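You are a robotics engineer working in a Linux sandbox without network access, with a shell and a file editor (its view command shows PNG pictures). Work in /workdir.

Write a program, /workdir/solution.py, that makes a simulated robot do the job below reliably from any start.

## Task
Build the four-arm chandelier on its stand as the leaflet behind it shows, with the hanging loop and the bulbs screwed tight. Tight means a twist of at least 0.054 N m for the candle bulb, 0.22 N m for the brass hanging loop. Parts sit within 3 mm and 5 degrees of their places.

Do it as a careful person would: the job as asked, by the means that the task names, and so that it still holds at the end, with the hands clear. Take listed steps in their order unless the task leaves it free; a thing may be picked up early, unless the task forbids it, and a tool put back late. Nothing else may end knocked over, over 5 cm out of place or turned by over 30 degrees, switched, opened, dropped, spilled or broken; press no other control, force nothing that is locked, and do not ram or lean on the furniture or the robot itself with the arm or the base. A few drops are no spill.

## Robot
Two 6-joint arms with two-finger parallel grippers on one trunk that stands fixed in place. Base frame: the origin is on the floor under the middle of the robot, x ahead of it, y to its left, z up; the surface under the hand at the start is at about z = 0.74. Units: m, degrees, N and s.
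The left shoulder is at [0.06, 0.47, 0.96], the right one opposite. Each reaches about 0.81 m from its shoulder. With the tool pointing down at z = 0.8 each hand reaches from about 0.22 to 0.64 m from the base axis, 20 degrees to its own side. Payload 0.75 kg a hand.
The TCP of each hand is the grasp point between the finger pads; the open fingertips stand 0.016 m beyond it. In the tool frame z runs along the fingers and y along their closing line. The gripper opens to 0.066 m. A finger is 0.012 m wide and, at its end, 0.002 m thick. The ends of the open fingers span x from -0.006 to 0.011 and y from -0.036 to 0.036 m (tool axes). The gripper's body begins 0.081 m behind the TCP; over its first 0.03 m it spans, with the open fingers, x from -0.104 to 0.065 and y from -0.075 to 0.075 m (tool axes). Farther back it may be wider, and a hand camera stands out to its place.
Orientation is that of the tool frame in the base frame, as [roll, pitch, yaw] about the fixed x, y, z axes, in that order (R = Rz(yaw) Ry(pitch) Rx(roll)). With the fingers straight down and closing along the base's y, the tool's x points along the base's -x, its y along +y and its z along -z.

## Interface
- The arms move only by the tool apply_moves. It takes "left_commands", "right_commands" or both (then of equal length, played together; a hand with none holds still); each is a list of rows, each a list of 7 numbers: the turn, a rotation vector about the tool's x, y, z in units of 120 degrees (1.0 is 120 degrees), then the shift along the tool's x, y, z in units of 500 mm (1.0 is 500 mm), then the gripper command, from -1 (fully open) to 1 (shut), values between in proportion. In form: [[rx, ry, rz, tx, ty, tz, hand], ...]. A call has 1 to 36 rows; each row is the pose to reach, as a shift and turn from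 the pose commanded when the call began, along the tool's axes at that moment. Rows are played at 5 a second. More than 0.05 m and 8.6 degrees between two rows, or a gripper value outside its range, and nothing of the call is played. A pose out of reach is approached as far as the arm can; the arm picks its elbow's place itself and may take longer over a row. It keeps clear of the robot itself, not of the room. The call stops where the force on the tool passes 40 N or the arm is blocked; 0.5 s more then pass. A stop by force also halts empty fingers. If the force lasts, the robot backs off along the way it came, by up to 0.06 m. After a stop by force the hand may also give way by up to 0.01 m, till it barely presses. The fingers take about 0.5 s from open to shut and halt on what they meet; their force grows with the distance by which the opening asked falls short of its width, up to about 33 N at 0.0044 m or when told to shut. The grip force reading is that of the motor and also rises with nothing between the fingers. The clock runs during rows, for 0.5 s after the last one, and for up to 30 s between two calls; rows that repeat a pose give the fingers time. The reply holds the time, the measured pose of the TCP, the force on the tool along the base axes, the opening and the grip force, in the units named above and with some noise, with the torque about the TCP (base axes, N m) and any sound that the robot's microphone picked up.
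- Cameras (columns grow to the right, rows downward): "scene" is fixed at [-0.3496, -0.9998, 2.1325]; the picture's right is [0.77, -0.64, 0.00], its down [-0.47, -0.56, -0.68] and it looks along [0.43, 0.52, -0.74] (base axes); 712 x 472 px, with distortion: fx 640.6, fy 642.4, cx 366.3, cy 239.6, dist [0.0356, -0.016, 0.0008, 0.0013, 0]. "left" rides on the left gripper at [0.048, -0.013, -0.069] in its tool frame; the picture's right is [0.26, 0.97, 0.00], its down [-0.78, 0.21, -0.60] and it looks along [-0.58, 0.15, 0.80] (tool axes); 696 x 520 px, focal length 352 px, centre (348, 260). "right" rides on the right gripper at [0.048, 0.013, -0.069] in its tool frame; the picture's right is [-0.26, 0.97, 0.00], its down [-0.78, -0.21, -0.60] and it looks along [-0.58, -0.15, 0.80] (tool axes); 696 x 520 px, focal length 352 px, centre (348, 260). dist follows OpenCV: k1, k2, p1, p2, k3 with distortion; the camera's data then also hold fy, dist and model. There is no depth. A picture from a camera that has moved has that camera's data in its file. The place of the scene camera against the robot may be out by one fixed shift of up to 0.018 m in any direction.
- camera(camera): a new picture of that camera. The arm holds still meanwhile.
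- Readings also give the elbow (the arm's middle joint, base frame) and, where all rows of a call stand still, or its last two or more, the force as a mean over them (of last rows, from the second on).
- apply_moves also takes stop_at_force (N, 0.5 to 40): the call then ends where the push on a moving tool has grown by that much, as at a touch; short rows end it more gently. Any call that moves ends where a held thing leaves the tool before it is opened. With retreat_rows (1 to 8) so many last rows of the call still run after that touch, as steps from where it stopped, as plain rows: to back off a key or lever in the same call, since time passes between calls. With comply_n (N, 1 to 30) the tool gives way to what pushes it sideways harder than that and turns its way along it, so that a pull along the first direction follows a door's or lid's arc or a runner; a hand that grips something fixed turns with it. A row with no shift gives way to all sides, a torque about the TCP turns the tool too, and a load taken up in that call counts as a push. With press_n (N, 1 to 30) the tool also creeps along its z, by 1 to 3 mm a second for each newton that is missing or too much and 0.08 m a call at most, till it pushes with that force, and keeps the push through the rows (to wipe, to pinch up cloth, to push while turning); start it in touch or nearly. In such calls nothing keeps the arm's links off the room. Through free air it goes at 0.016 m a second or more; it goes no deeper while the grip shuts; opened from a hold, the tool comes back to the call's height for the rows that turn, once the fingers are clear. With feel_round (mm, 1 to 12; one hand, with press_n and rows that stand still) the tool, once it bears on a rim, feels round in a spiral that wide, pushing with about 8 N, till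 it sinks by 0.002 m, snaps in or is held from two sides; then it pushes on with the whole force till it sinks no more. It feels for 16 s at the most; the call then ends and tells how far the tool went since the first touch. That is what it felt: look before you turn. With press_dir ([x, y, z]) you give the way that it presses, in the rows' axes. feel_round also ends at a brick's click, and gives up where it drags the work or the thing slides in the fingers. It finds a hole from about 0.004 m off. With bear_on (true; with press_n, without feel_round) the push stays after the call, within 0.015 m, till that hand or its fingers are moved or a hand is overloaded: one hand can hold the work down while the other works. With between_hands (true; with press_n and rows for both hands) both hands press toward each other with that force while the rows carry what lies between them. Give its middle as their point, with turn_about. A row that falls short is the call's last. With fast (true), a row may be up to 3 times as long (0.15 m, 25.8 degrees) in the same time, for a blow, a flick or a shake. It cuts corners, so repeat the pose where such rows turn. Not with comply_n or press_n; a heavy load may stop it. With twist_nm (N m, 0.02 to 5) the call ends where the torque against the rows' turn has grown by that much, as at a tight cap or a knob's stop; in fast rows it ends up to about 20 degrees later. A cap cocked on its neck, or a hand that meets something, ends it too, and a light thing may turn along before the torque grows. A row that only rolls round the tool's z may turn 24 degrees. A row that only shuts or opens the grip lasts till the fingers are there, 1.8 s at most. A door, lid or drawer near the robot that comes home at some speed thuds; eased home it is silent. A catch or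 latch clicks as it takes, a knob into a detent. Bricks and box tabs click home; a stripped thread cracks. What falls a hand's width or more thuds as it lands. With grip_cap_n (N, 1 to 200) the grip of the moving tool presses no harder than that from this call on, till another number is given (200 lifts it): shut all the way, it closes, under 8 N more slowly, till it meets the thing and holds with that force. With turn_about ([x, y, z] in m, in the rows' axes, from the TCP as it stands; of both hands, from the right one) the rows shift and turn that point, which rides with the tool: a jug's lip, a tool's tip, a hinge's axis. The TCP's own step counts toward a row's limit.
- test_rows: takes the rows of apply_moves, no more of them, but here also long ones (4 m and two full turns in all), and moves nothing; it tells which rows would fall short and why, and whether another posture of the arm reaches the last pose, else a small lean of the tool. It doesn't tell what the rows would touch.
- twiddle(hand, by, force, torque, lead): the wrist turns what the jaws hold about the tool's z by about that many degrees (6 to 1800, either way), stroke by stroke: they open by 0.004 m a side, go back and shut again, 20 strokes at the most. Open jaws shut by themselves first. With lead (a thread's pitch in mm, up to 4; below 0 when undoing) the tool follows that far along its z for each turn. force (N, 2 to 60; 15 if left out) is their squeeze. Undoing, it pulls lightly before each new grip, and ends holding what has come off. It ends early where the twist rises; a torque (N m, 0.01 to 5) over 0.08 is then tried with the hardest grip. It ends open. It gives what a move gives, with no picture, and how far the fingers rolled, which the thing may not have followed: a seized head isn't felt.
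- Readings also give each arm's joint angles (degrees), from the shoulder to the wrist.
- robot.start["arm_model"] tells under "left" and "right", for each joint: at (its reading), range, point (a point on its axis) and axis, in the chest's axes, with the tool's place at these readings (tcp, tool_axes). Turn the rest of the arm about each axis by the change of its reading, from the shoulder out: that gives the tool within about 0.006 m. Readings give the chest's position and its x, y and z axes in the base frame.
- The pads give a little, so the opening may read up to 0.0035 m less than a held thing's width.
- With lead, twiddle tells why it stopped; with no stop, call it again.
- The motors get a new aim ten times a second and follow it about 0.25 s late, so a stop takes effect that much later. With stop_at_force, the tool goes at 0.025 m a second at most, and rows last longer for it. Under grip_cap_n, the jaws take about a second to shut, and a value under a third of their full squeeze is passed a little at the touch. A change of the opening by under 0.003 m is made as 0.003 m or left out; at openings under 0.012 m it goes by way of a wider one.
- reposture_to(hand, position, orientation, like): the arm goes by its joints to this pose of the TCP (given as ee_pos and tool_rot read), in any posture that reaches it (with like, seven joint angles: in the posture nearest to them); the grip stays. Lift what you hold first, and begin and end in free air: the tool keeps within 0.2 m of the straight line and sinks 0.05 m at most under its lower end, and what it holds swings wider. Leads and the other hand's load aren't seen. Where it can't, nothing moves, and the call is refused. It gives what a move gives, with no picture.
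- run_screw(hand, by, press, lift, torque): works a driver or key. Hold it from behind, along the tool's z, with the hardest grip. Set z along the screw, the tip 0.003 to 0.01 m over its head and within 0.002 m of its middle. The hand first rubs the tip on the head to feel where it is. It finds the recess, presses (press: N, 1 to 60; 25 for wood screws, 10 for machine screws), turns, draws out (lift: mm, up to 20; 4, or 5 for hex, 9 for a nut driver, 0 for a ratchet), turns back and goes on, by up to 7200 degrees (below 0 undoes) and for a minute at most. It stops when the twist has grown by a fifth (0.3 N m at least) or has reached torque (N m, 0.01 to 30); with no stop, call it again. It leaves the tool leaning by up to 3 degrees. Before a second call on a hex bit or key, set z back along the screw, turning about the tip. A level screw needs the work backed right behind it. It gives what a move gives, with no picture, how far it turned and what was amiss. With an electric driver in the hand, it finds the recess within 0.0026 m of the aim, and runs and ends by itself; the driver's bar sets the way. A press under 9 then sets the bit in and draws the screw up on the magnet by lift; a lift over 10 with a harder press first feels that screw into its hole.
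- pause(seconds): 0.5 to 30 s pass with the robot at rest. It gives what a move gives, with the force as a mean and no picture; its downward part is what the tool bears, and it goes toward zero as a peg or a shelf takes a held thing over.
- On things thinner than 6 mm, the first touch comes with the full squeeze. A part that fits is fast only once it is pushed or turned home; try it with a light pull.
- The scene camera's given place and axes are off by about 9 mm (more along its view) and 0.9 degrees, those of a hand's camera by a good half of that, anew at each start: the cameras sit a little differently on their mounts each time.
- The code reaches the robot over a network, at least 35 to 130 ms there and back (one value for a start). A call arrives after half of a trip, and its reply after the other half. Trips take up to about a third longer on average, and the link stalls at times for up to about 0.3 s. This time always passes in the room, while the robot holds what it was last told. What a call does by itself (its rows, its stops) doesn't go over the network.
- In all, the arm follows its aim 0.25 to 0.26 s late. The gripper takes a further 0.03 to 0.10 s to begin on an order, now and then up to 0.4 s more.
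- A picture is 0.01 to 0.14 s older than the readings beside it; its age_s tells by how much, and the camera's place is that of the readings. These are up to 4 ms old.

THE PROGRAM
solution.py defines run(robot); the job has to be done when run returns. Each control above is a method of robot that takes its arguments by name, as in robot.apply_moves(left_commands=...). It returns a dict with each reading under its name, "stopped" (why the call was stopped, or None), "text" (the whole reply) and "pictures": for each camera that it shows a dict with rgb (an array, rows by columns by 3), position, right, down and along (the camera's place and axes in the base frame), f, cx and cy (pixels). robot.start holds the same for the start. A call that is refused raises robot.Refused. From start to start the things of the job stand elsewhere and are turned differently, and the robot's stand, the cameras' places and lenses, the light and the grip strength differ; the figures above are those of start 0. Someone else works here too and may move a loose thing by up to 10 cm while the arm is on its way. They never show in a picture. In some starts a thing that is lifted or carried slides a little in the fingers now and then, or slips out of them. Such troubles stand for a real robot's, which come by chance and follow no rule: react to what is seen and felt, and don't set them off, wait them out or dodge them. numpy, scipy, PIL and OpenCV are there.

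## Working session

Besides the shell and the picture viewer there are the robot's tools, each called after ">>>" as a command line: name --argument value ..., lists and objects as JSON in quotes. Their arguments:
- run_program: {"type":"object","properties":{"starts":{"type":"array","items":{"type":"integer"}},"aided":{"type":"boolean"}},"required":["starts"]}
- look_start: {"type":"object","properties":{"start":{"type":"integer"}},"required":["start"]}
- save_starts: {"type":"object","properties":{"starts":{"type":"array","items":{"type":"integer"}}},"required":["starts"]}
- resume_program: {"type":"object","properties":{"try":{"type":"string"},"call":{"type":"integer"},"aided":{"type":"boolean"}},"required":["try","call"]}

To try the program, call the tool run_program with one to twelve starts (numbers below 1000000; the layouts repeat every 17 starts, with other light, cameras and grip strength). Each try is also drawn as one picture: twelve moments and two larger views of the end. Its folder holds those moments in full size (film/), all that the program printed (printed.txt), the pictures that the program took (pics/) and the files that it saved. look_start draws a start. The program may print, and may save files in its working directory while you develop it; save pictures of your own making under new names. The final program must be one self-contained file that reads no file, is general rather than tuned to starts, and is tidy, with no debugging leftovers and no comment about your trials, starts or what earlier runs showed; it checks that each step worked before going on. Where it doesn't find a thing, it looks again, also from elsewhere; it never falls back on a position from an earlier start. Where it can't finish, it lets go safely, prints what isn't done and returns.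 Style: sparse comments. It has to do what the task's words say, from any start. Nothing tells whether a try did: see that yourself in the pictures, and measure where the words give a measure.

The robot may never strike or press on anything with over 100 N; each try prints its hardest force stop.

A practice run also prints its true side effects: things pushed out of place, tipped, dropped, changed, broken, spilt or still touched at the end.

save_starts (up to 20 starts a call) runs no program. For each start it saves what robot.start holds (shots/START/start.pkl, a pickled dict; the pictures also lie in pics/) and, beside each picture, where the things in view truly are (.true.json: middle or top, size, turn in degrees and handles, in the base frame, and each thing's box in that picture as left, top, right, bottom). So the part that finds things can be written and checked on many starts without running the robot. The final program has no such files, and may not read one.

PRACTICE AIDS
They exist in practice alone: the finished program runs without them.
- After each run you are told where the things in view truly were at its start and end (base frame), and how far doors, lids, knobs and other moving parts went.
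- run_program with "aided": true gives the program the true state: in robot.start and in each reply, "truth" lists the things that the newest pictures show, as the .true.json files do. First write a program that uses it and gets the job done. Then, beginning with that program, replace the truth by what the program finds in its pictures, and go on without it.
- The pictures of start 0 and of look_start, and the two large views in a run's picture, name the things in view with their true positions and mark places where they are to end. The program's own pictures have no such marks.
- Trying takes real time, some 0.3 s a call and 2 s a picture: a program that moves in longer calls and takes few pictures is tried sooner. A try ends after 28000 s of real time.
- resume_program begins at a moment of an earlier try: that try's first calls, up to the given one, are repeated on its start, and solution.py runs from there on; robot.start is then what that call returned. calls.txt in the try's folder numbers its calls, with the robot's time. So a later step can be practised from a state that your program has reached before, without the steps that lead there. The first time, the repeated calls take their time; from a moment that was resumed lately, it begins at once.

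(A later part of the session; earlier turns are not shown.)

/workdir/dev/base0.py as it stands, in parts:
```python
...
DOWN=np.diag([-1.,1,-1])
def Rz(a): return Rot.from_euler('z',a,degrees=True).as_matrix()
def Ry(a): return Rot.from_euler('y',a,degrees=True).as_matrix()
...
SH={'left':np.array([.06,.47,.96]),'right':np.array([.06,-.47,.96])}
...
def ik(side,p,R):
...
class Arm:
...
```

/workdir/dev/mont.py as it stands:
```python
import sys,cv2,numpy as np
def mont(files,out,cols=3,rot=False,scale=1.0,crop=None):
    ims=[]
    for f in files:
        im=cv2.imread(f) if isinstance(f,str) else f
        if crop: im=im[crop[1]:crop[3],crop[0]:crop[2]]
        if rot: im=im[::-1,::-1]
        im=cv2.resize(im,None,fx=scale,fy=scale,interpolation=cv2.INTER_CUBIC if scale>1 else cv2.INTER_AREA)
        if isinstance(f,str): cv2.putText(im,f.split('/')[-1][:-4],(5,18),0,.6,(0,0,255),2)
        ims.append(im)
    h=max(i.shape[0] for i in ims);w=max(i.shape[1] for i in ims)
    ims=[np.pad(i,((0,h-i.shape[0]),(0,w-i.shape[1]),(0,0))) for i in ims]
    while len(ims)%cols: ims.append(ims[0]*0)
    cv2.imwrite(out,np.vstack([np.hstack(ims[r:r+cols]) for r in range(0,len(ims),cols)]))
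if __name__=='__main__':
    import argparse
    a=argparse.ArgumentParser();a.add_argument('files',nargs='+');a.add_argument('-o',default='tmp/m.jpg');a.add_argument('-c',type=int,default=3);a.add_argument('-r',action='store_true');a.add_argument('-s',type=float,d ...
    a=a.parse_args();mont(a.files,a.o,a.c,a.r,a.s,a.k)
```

```bash
cd /workdir; cut -c1-250 runs/005_start0/printed.txt | head -42; ls runs/005_start0; python3 dev/mont.py $(ls runs/005_start0/pics/*left.png | tail -13|head -12) -r -s 0.9;python3 dev/mont.py $(ls runs/005_start0/pics/*right.png | tail -13|head -12) -r -s 0.9 -o tmp/m2.jpg
```

```text
GO left [0.36 0.2  0.95] n 5 real 1.92 err [ 0.0005 -0.0016 -0.0061] [ 0.5  1.  -0. ] None [42. 12. 96.  0. 72. 42.] [42.0, 12.8, 0.0, 95.9, 0.3, 72.4, 41.8] [12.8, -11.8, 0.8] 0.0661
GO left [0.34  0.225 0.88 ] n 5 real 1.44 err [ 0.     -0.0028 -0.0011] [-0.21  0.24 -0.1 ] None [ 41.  12. 111.   0.  57.  11.] [41.4, 12.2, 0.0, 110.5, 0.3, 57.5, 11.0] [8.1, -8.4, 0.6] 0.0661
GO left [0.3  0.23 0.87] n 6 real 1.79 err [ 0.0005 -0.0013 -0.0023] [ 0.19  0.2  -0.03] None [ 54.   2. 129. -26.  39.  73.] [54.4, 2.8, 0.0, 129.2, -25.9, 39.2, 73.3] [8.1, -12.6, -2.9] 0.0661
GO left [0.26 0.23 0.83] n 4 real 1.17 err [ 0.0024 -0.0044  0.0052] [-1.26 -0.42  0.12] None [ 76.  12. 143. -78.  45. 144.] [76.0, 10.8, 0.0, 142.6, -77.8, 44.7, 143.8] [2.6, -1.5, 5.4] 0.0661
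GO left [0.26 0.27 0.81] n 3 real 0.98 err [ 0.0019 -0.0336  0.0192] [-0.27  2.83 14.62] None [  69.   14.  161. -127.   47.  174.] [75.6, 10.7, 0.0, 147.7, -89.3, 43.4, 151.2] [-0.7, -6.6, 1.9] 0.0661
GO left [0.26 0.23 0.9 ] n 6 real 1.81 err [ 0.0128 -0.027   0.0113] [ 0.9   3.55 14.53] None [ 61.  -5. 131. -24.  47.  77.] [60.9, 2.0, 0.0, 119.1, -19.5, 57.4, 85.5] [-3.6, 6.0, -5.9] 0.0661
GO left [0.35 0.12 0.87] n 6 real 1.8 err [ 0.0358 -0.0022  0.0102] [ 0.04  3.46 14.63] None [50. 26. 90.  0. 64. 20.] [46.1, 31.2, 0.0, 79.5, 2.9, 71.4, 29.7] [-14.2, 13.5, -1.9] 0.0661
GO left [0.3  0.12 0.83] n 6 real 1.92 err [ 0.038  -0.0142  0.0048] [ 1.25  3.75 14.96] None [ 67.  20. 117. -47.  35.  94.] [63.1, 26.5, 0.0, 102.4, -34.4, 47.2, 90.5] [6.7, -12.0, -2.3] 0.0661
GO left [0.45 0.14 0.87] n 6 real 1.86 err [0.0273 0.0216 0.0043] [ 0.2   3.61 14.73] None [40. 37. 72.  0. 71. 10.] [35.6, 40.0, 0.0, 65.0, 2.4, 77.8, 19.7] [-19.7, 13.2, -1.5] 0.0661
GO left [0.52 0.13 0.82] n 3 real 2.47 err [0.0258 0.0294 0.0097] [-0.91  2.99 13.92] None [37. 40. 78. -4. 42. 10.] [33.8, 41.7, 0.0, 72.8, -4.6, 48.2, 20.5] [4.7, -6.9, 7.4] 0.0653
GO left [0.5  0.15 0.8 ] n 4 real 4.67 err [0.023  0.0297 0.0045] [-0.08  3.07 14.52] None [  38.   34.  107. -137.    8.  143.] [36.9, 34.1, 0.0, 103.8, -82.7, 13.4, 99.5] [3.1, -4.8, 2.8] 0.0659
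GO left [0.5  0.15 0.9 ] n 4 real 2.58 err [ 0.0216  0.0342 -0.0208] [ 1.41  5.28 14.62] None [37. 24. 93. -7. 33. 12.] [34.4, 28.4, 0.0, 88.3, -11.2, 40.3, 26.3] [-2.3, 1.7, -8.6] 0.0661
GO left [0.3  0.3  1.05] n 10 real 2.18 err [ 0.0088 -0.0234  0.0089] [ 0.32  3.88 14.17] None [ 35. -12. 105.  -0.  87.  35.] [36.3, -6.4, 0.0, 97.7, 2.4, 91.8, 50.5] [11.6, -9.4, 5.0] 0.0661
GO right [ 0.35 -0.1   1.  ] n 7 real 1.59 err [-0.0003 -0.0025  0.0022] [-0.14  0.   -0.3 ] None [52. 23. 70.  0. 87.  7.] [51.8, 22.2, 0.0, 70.3, -0.1, 87.6, 7.0] [-6.6, -9.3, -0.6] 0.0661
GO right [ 0.36 -0.03  0.99] n 3 real 1.05 err [ 0.0002 -0.0019  0.0013] [-0.   -0.14 -0.  ] None [56. 39. 45. -0. 96. 11.] [55.6, 38.4, 0.0, 45.3, -0.1, 96.3, 10.5] [-14.2, -22.4, -7.1] 0.0661
GO right [ 0.33 -0.07  0.93] n 3 real 1.13 err [ 0.0011 -0.0024 -0.0146] [-1.62  1.07 -0.16] None [57. 21. 87. -2. 62. 13.] [56.6, 22.8, 0.0, 86.7, -2.3, 62.7, 12.6] [10.8, 16.2, -0.6] 0.0661
GO right [ 0.31 -0.09  0.9 ] n 3 real 1.43 err [ 0.0012 -0.0015 -0.0109] [-1.55  0.57 -0.39] None [ 60.  10. 115. -17.  27.  28.] [59.8, 11.8, 0.0, 114.3, -16.9, 27.5, 28.2] [8.3, 13.5, -3.8] 0.0661
GO right [ 0.3  -0.1   0.84] n 3 real 1.78 err [0.0024 0.0013 0.0065] [ 0.57 -0.28  0.01] None [  63.   16.  131. -129.   16.  143.] [62.3, 15.1, 0.0, 130.5, -128.6, 15.6, 142.1] [2.1, 0.7, 5.3] 0.0661
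GO right [ 0.3  -0.15  0.92] n 4 real 0.86 err [-0.0021  0.0358 -0.0778] [ 12.25 -14.23   0.65] None [ 55.   2. 117.  -5.  40.  13.] [61.3, 13.4, 0.0, 129.8, -92.4, 11.0, 104.0] [-1.3, 1.9, -4.2] 0.0661
GO right [ 0.4  -0.24  0.82] n 6 real 3.66 err [ 0.0246  0.0705 -0.0443] [ 15.27 -15.35   0.42] None [ 34.  24. 105.   0.  51.  14.] [38.5, 30.4, 0.0, 108.7, 7.3, 19.5, 11.5] [-14.6, -7.2, 14.6] 0.0655
GO right [ 0.36 -0.26  0.8 ] n 6 real 3.52 err [ 0.0667  0.0893 -0.0243] [ 4.42 12.87  3.26] None [  43.   15.  144. -138.   22.  158.] [39.6, 29.2, 0.0, 115.6, -12.7, 4.7, 31.8] [-2.0, 2.0, 22.6] 0.0659
GO right [ 0.35 -0.3   0.9 ] n 7 real 4.29 err [ 0.0835  0.077  -0.0453] [ 3.68 14.5   2.67] None [ 30.   4. 117.   0.  59.  30.] [29.0, 33.3, 0.0, 82.4, 10.3, 75.8, 22.8] [-15.0, -7.7, 0.1] 0.0661
GO right [ 0.35 -0.39  0.9 ] n 4 real 1.63 err [ 0.0847  0.0774 -0.0646] [ 3.27 16.58  2.25] None [ 15.  -2. 125.  -0.  57.  15.] [18.9, 30.5, 0.0, 92.1, 8.4, 72.5, 12.9] [17.4, 6.3, -4.4] 0.0661
GO right [ 0.27 -0.4   0.87] n 5 real 1.84 err [ 0.0817  0.0737 -0.0373] [ 3.05 15.82  2.08] None [ 32. -27. 162. -40.  24.  67.] [28.3, 4.4, 0.0, 135.3, -7.8, 26.4, 33.7] [12.1, 5.2, -5.6] 0.0661
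GO right [ 0.26 -0.4   0.82] n 3 real 1.8 err [ 0.0736  0.0793 -0.0226] [ 4.06 14.06  2.19] None [  50.    0.  174. -125.   41.  173.] [37.9, 9.1, 0.0, 149.2, -112.4, 15.8, 147.0] [2.7, -0.2, 4.1] 0.0661
GO right [ 0.3 -0.3  1. ] n 7 real 2.49 err [ 0.11    0.0681 -0.0362] [ 3.19 14.49  2.63] None [ 35. -11. 114.   0.  77.  35.] [29.7, 21.8, 0.0, 79.6, 9.6, 89.9, 26.1] [-15.0, -7.8, -3.5] 0.0661
---
GO right [ 0.42 -0.2   0.95] n 6 real 1.6 err [ 0.0825  0.0642 -0.0554] [ 2.79 15.09 -1.02] None [37. 20. 84.  0. 76.  7.] [33.3, 63.3, 0.0, 18.0, 11.3, 109.5, 7.0] [-14.6, -10.1, 0.0] 0.0661
GO right [ 0.42 -0.2   0.95] n 1 real 0.71 err [ 0.0833  0.0648 -0.054 ] [ 2.98 14.75 -0.89] None [37. 20. 84.  0. 76.  7.] [33.3, 63.3, 0.0, 17.6, 11.3, 109.5, 7.0] [-14.3, -9.9, -0.4] 0.0661
GO right [ 0.42 -0.2   0.95] n 1 real 1.45 err [ 0.0833  0.0649 -0.054 ] [ 2.98 14.75 -0.89] None [37. 20. 84.  0. 76.  7.] [33.3, 63.3, 0.0, 17.6, 11.3, 109.6, 7.0] [-13.8, -8.8, -0.1] 0.0661
GO right [ 0.3367 -0.2649  1.004 ] n 4 real 1.31 err [ 0.0984  0.0652 -0.052 ] [ 2.33 16.37 -0.67] None [ 37.  -2. 103.  -0.  79.   7.] [31.3, 31.5, 0.0, 66.3, 10.5, 95.0, 1.6] [18.8, 11.8, 2.4] 0.0661
   res [0.0151 0.0003 0.002 ]
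GO right [ 0.3216 -0.2652  1.002 ] n 1 real 0.76 err [ 0.0992  0.0629 -0.0471] [ 2.24 16.32 -0.66] None [ 38.  -4. 106.  -0.  78.   8.] [31.9, 28.4, 0.0, 71.0, 10.5, 93.3, 1.9] [18.9, 10.6, 1.2] 0.0661
   res [ 0.0008 -0.0023  0.0049]
GO right [ 0.3208 -0.2629  0.9971] n 1 real 0.7 err [ 0.0977  0.0629 -0.046 ] [ 2.21 16.18 -0.64] None [ 38.  -4. 106.   0.  77.   8.] [32.3, 28.3, 0.0, 71.8, 10.5, 92.4, 2.2] [17.5, 10.3, 2.0] 0.0661
   res [-0.0015  0.      0.0011]
GO right [ 0.3223 -0.2629  0.996 ] n 1 real 0.72 err [ 0.096   0.0629 -0.0452] [ 2.21 16.18 -0.64] None [ 38.  -3. 106.  -0.  77.   8.] [32.3, 28.3, 0.0, 71.9, 10.5, 92.3, 2.2] [10.2, 6.3, -0.2] 0.0661
   res [-0.0017  0.      0.0008]
GO right [ 0.324  -0.2629  0.9952] n 1 real 0.7 err [ 0.0944  0.0629 -0.0443] [ 2.26 16.1  -0.63] None [ 38.  -3. 106.   0.  77.   8.] [32.3, 28.3, 0.0, 71.9, 10.5, 92.3, 2.2] [2.8, 1.2, -2.7] 0.0661
   res [-0.0016  0.      0.0009]
GO right [ 0.3256 -0.2629  0.9943] n 1 real 1.63 err [ 0.0932  0.0631 -0.0433] [ 2.31 16.01 -0.62] None [ 38.  -3. 106.   0.  77.   8.] [32.3, 28.3, 0.0, 71.9, 10.5, 92.2, 2.2] [-4.3, -2.5, -3.7] 0.0661
   res [-0.0012  0.0002  0.001 ]
calls.txt
film
film.png
log.pkl
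pics
printed.txt
solution.py
```

View /workdir/tmp/m.jpg

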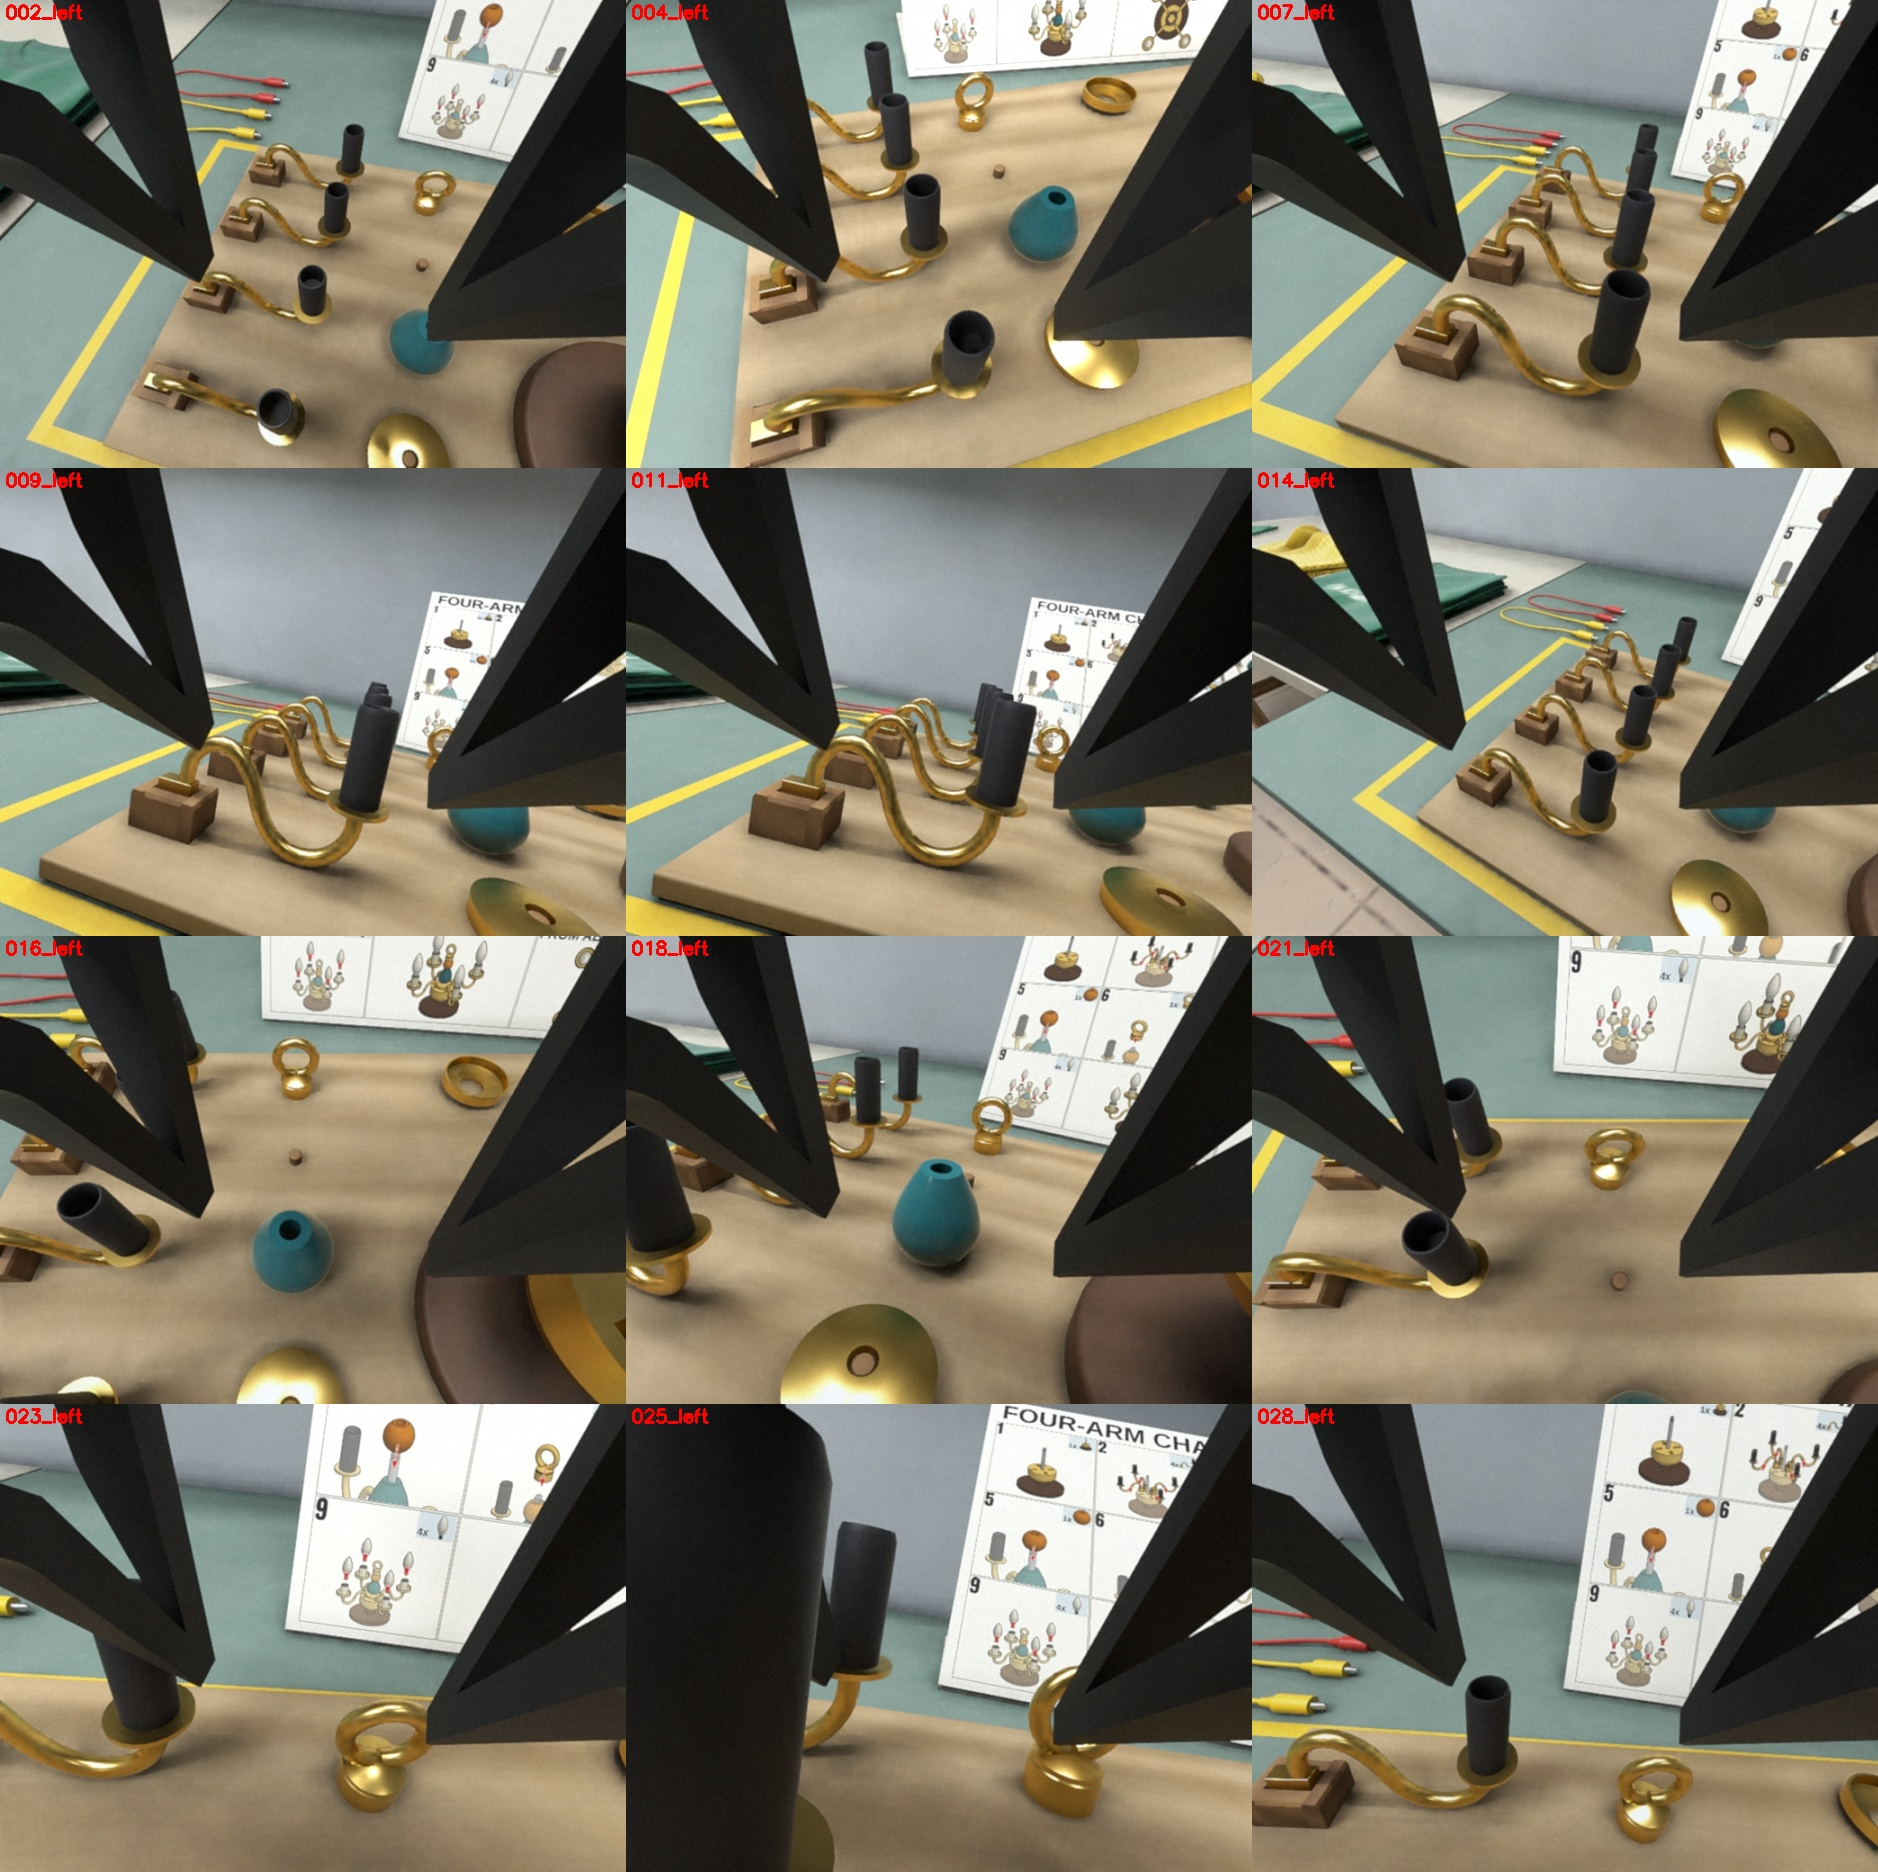

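View /workdir/tmp/m2.jpg

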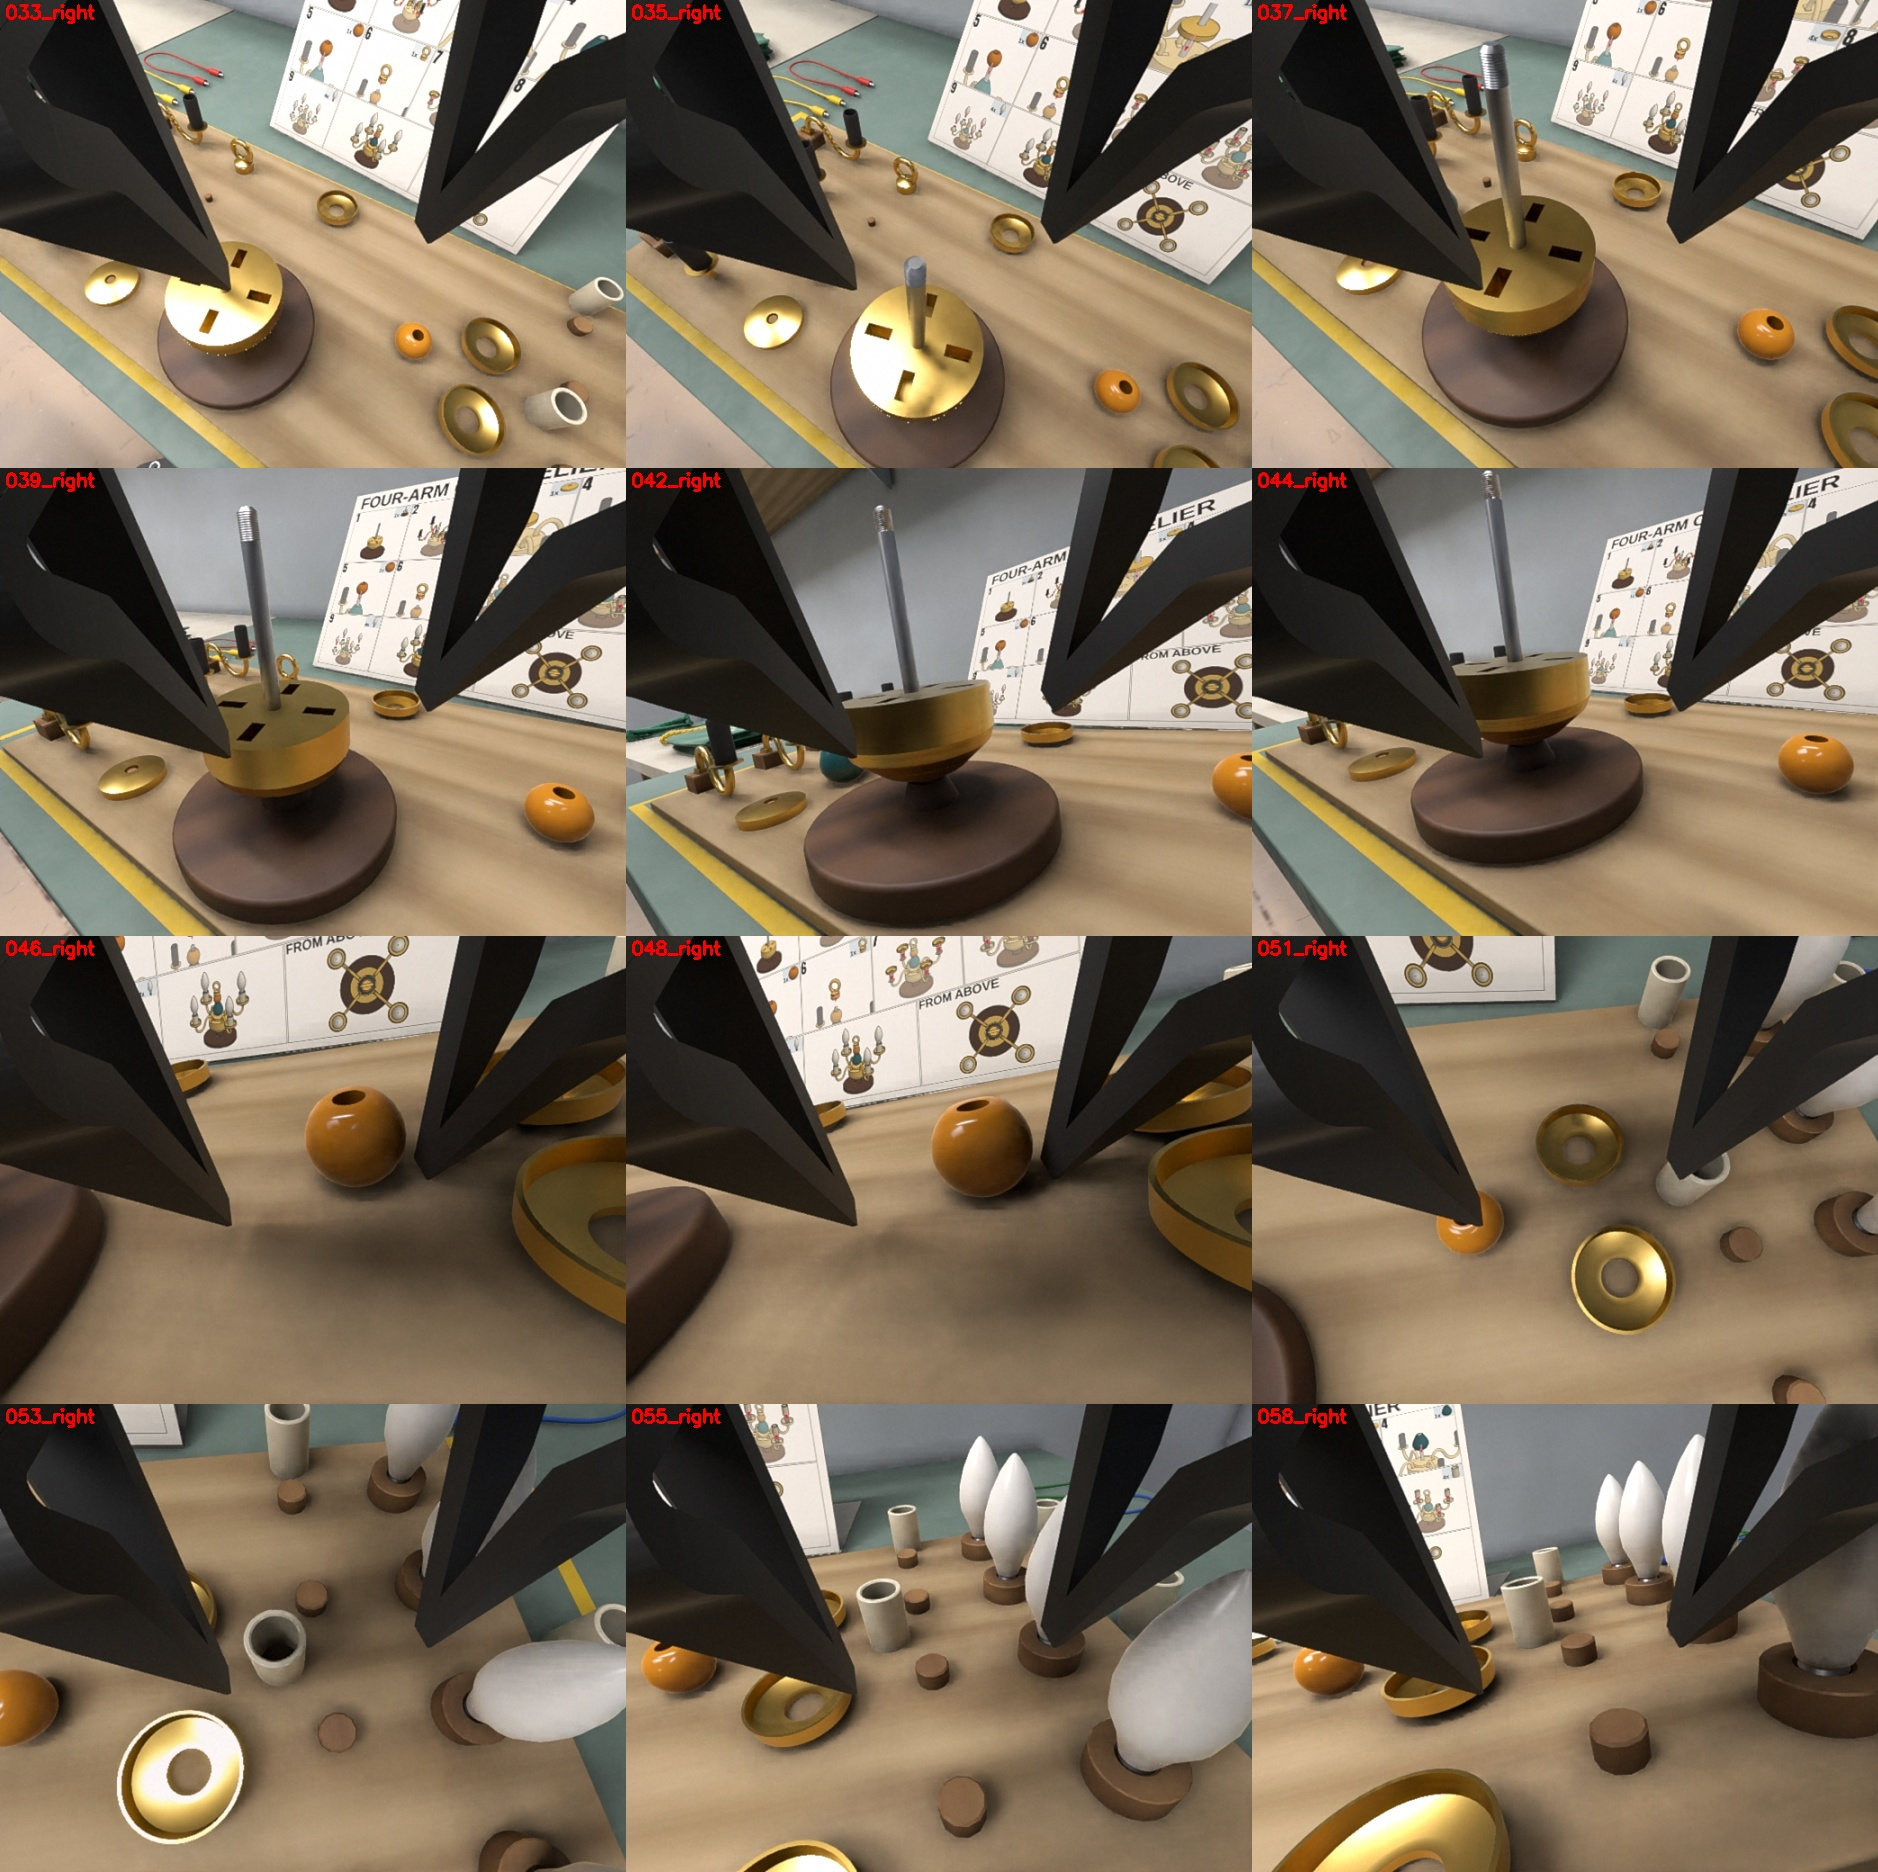

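```bash
cd /workdir; cat >> dev/base0.py <<'E'
def fk(side,q):
    s=-1 if side=='left' else 1
    A=Rz(s*q[0])@Ry(q[1]);B=A@Ry(q[2]);R=B@Rz(s*q[3])@Ry(q[4])@Rz(s*q[5])
    return SH[side]+A@[.0595,0,.3]+B[:,2]*.3+R[:,2]*.1997,R
E
cat dev/base0.py > solution.py; cat >> solution.py <<'E'
def run(robot):
    rng=np.random.default_rng(int(robot.start['left_ee_pos'][0]*1e4))
    A={s:Arm(robot,s) for s in SH}
    log=[]
    def goq(qs,hold=0,n=None):
        rows={}
        if n is None:
            n=1
            for s,a in A.items():
                p,R=fk(s,qs[s]);n=max(n,int(np.ceil(np.linalg.norm(p-a.p)/.03)),int(np.ceil(np.abs(qs[s]-ik(s,a.p,a.R)).max()/5)))
        for s,a in A.items():
            q0=ik(s,a.p,a.R);rr=[]
            for k in range(1,n+1):
                p,R=fk(s,q0+(qs[s]-q0)*k/n)
                rr.append([float(x) for x in [*(Rot.from_matrix(a.R.T@R).as_rotvec(degrees=True)/120),*(a.R.T@(p-a.p)/.5),-1]])
            rows[s+'_commands']=rr+[rr[-1]]*hold
            a.p,a.R=p,R
        r=robot.apply_moves(**rows)
        log.append((dict(qs),n,hold,{k:v for k,v in r.items() if k!='pictures'}))
        return r
    for it in range(10):
        qs={}
        for s in A:
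            sg=1 if s=='left' else -1
            while True:
                az=rng.uniform(0,45);rr=rng.uniform(.3,.56);z=rng.uniform(.93,1.0)
                p=SH[s]*[1,1,0]+[rr*np.cos(np.radians(az)),-sg*rr*np.sin(np.radians(az)),z]
                R=Rz(-sg*az)@Ry(-rng.uniform(0,25))@Rz(rng.uniform(-40,40))@DOWN
                q=ik(s,p,R)
                if q is not None and q[2]>25 and abs(p[1])>.15: break
            qs[s]=q
        goq(qs)
        if it<3: goq(qs);goq(qs,hold=5)
        d={s:rng.choice([-1,1],6)*np.array([.25,.6,.3,.3,.3,.3]) for s in A}
        for k in range(8):
            qs={s:qs[s]+d[s]*(1 if k<6 else -3) for s in A};goq(qs)
    pickle.dump(log,open('log.pkl','wb'))
    print(robot.test_rows(right_commands=[[0,0,0,-.1,0,0,-1],[0,0,0,-.9,0,0,-1]])['text'])
E
```

```text
(no output)
```

>>> run_program --starts '[1,2,3]'

```text
start 1: the program ran to its end; ended at 95 s after 97 calls; force stops 0; side effects: none; picture: runs/006_start1/film.png
truly, at the start (base frame, m): brass chandelier body middle [0.495, -0.105, 0.848], turned -90.0 degrees; curved brass arm middle [0.331, 0.207, 0.793], turned -90.0 degrees; brass drip pan middle [0.324, -0.135, 0.759], turned -108.0 degrees; ivory candle sleeve middle [0.364, -0.384, 0.772], turned 65.0 degrees; curved brass arm middle [0.406, 0.207, 0.793], turned -90.0 degrees; brass drip pan middle [0.378, -0.232, 0.759], turned -30.0 degrees; ivory candle sleeve middle [0.59, -0.376, 0.772], turned -71.0 degrees; curved brass arm middle [0.488, 0.191, 0.793], turned 83.0 degrees; brass drip pan middle [0.48, -0.29, 0.759], turned -90.0 degrees; ivory candle sleeve middle [0.48, -0.37, 0.772], turned -90.0 degrees; curved brass arm middle [0.554, 0.207, 0.793], turned -90.0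 degrees; brass drip pan middle [0.558, -0.25, 0.759], turned 16.0 degrees; ivory candle sleeve middle [0.423, -0.517, 0.76], turned -96.0 degrees; brass clamping plate middle [0.33, 0.08, 0.758], turned -90.0 degrees; teal baluster middle [0.303, -0.012, 0.778], turned -64.0 degrees; amber bead middle [0.48, 0.08, 0.767], turned -90.0 degrees
truly, at the end (base frame, m): brass chandelier body middle [0.495, -0.105, 0.848], turned -90.0 degrees; curved brass arm middle [0.331, 0.207, 0.793], turned -90.0 degrees; brass drip pan middle [0.324, -0.135, 0.759], turned -108.0 degrees; ivory candle sleeve middle [0.364, -0.384, 0.772], turned 65.0 degrees; curved brass arm middle [0.406, 0.207, 0.793], turned -90.0 degrees; brass drip pan middle [0.378, -0.232, 0.759], turned -30.0 degrees; ivory candle sleeve middle [0.59, -0.376, 0.772], turned -71.0 degrees; curved brass arm middle [0.488, 0.191, 0.793], turned 83.0 degrees; brass drip pan middle [0.48, -0.29, 0.759], turned -90.0 degrees; ivory candle sleeve middle [0.48, -0.37, 0.772], turned -90.0 degrees; curved brass arm middle [0.554, 0.207, 0.793], turned -90.0 degrees; brass drip pan middle [0.558, -0.25, 0.759], turned 16.0 degrees; ivory candle sleeve middle [0.423, -0.517, 0.76], turned -96.0 degrees; brass clamping plate middle [0.33, 0.08, 0.758], turned -90.0 degrees; teal baluster middle [0.303, -0.012, 0.778], turned -64.0 degrees; amber bead middle [0.48, 0.08, 0.767], turned -90.0 degrees
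right hand would fall short: row 2 (row 2: the arm is stretched; short by 0.342 m and 0.0 degrees; no clear posture reaches the last pose from here)

start 2: the program ran to its end; ended at 102 s after 97 calls; force stops 0; side effects: none; picture: runs/006_start2/film.png
truly, at the start (base frame, m): brass chandelier body middle [0.586, -0.065, 0.848], turned -142.0 degrees; curved brass arm middle [0.431, 0.257, 0.793], turned -90.0 degrees; brass drip pan middle [0.391, -0.165, 0.759], turned -151.0 degrees; ivory candle sleeve middle [0.632, -0.342, 0.772], turned 95.0 degrees; curved brass arm middle [0.506, 0.257, 0.793], turned -90.0 degrees; brass drip pan middle [0.394, -0.474, 0.747], turned -56.0 degrees; ivory candle sleeve middle [0.684, -0.476, 0.753], turned -175.0 degrees; curved brass arm middle [0.581, 0.257, 0.793], turned -90.0 degrees; brass drip pan middle [0.58, -0.24, 0.759], turned -90.0 degrees; ivory candle sleeve middle [0.684, -0.321, 0.772], turned -59.0 degrees; curved brass arm middle [0.654, 0.257, 0.793], turned -90.0 degrees; brass drip pan middle [0.677, -0.254, 0.759], turned 2.0 degrees; ivory candle sleeve middle [0.598, -0.476, 0.753], turned 0.0 degrees; brass clamping plate middle [0.407, 0.105, 0.758], turned 112.0 degrees; teal baluster middle [0.505, 0.13, 0.778], turned -90.0 degrees; amber bead middle [0.594, 0.107, 0.767], turned -68.0 degrees
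truly, at the end (base frame, m): brass chandelier body middle [0.586, -0.065, 0.848], turned -142.0 degrees; curved brass arm middle [0.431, 0.257, 0.793], turned -90.0 degrees; brass drip pan middle [0.391, -0.165, 0.759], turned -151.0 degrees; ivory candle sleeve middle [0.632, -0.342, 0.772], turned 95.0 degrees; curved brass arm middle [0.506, 0.257, 0.793], turned -90.0 degrees; brass drip pan middle [0.394, -0.474, 0.747], turned -56.0 degrees; ivory candle sleeve middle [0.684, -0.476, 0.753], turned -175.0 degrees; curved brass arm middle [0.581, 0.257, 0.793], turned -90.0 degrees; brass drip pan middle [0.58, -0.24, 0.759], turned -90.0 degrees; ivory candle sleeve middle [0.684, -0.321, 0.772], turned -59.0 degrees; curved brass arm middle [0.654, 0.257, 0.793], turned -90.0 degrees; brass drip pan middle [0.677, -0.254, 0.759], turned 2.0 degrees; ivory candle sleeve middle [0.598, -0.476, 0.753], turned 0.0 degrees; brass clamping plate middle [0.407, 0.105, 0.758], turned 112.0 degrees; teal baluster middle [0.505, 0.13, 0.778], turned -90.0 degrees; amber bead middle [0.594, 0.107, 0.767], turned -68.0 degrees
right hand would fall short: row 2 (row 2: the arm is stretched; short by 0.402 m and 0.0 degrees; no clear posture reaches the last pose from here)

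start 3: the program ran to its end; ended at 104 s after 97 calls; force stops 0; side effects: none; picture: runs/006_start3/film.png
truly, at the start (base frame, m): brass chandelier body middle [0.495, -0.055, 0.848], turned -90.0 degrees; curved brass arm middle [0.331, 0.257, 0.793], turned -90.0 degrees; brass drip pan middle [0.32, 0.028, 0.759], turned -25.0 degrees; ivory candle sleeve middle [0.356, -0.327, 0.772], turned -151.0 degrees; curved brass arm middle [0.406, 0.257, 0.793], turned -90.0 degrees; brass drip pan middle [0.461, -0.475, 0.747], turned -136.0 degrees; ivory candle sleeve middle [0.463, -0.298, 0.772], turned 97.0 degrees; curved brass arm middle [0.481, 0.257, 0.793], turned -90.0 degrees; brass drip pan middle [0.441, -0.185, 0.759], turned 50.0 degrees; ivory candle sleeve middle [0.304, -0.32, 0.772], turned -130.0 degrees; curved brass arm middle [0.552, 0.259, 0.793], turned -66.0 degrees; brass drip pan middle [0.581, -0.221, 0.759], turned 44.0 degrees; ivory candle sleeve middle [0.665, -0.386, 0.754], turned -130.0 degrees; brass clamping plate middle [0.33, 0.13, 0.758], turned -90.0 degrees; teal baluster middle [0.352, -0.139, 0.778], turned 147.0 degrees; amber bead middle [0.49, 0.076, 0.767], turned -48.0 degrees
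truly, at the end (base frame, m): brass chandelier body middle [0.495, -0.055, 0.848], turned -90.0 degrees; curved brass arm middle [0.331, 0.257, 0.793], turned -90.0 degrees; brass drip pan middle [0.32, 0.028, 0.759], turned -25.0 degrees; ivory candle sleeve middle [0.356, -0.327, 0.772], turned -151.0 degrees; curved brass arm middle [0.406, 0.257, 0.793], turned -90.0 degrees; brass drip pan middle [0.461, -0.475, 0.747], turned -136.0 degrees; ivory candle sleeve middle [0.463, -0.298, 0.772], turned 97.0 degrees; curved brass arm middle [0.481, 0.257, 0.793], turned -90.0 degrees; brass drip pan middle [0.441, -0.185, 0.759], turned 50.0 degrees; ivory candle sleeve middle [0.304, -0.32, 0.772], turned -130.0 degrees; curved brass arm middle [0.552, 0.259, 0.793], turned -66.0 degrees; brass drip pan middle [0.581, -0.221, 0.759], turned 44.0 degrees; ivory candle sleeve middle [0.665, -0.386, 0.754], turned -130.0 degrees; brass clamping plate middle [0.33, 0.13, 0.758], turned -90.0 degrees; teal baluster middle [0.352, -0.139, 0.778], turned 147.0 degrees; amber bead middle [0.49, 0.076, 0.767], turned -48.0 degrees
right hand would fall short: row 2 (row 2: the arm is stretched; short by 0.284 m and 0.0 degrees; no clear posture reaches the last pose from here)
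```

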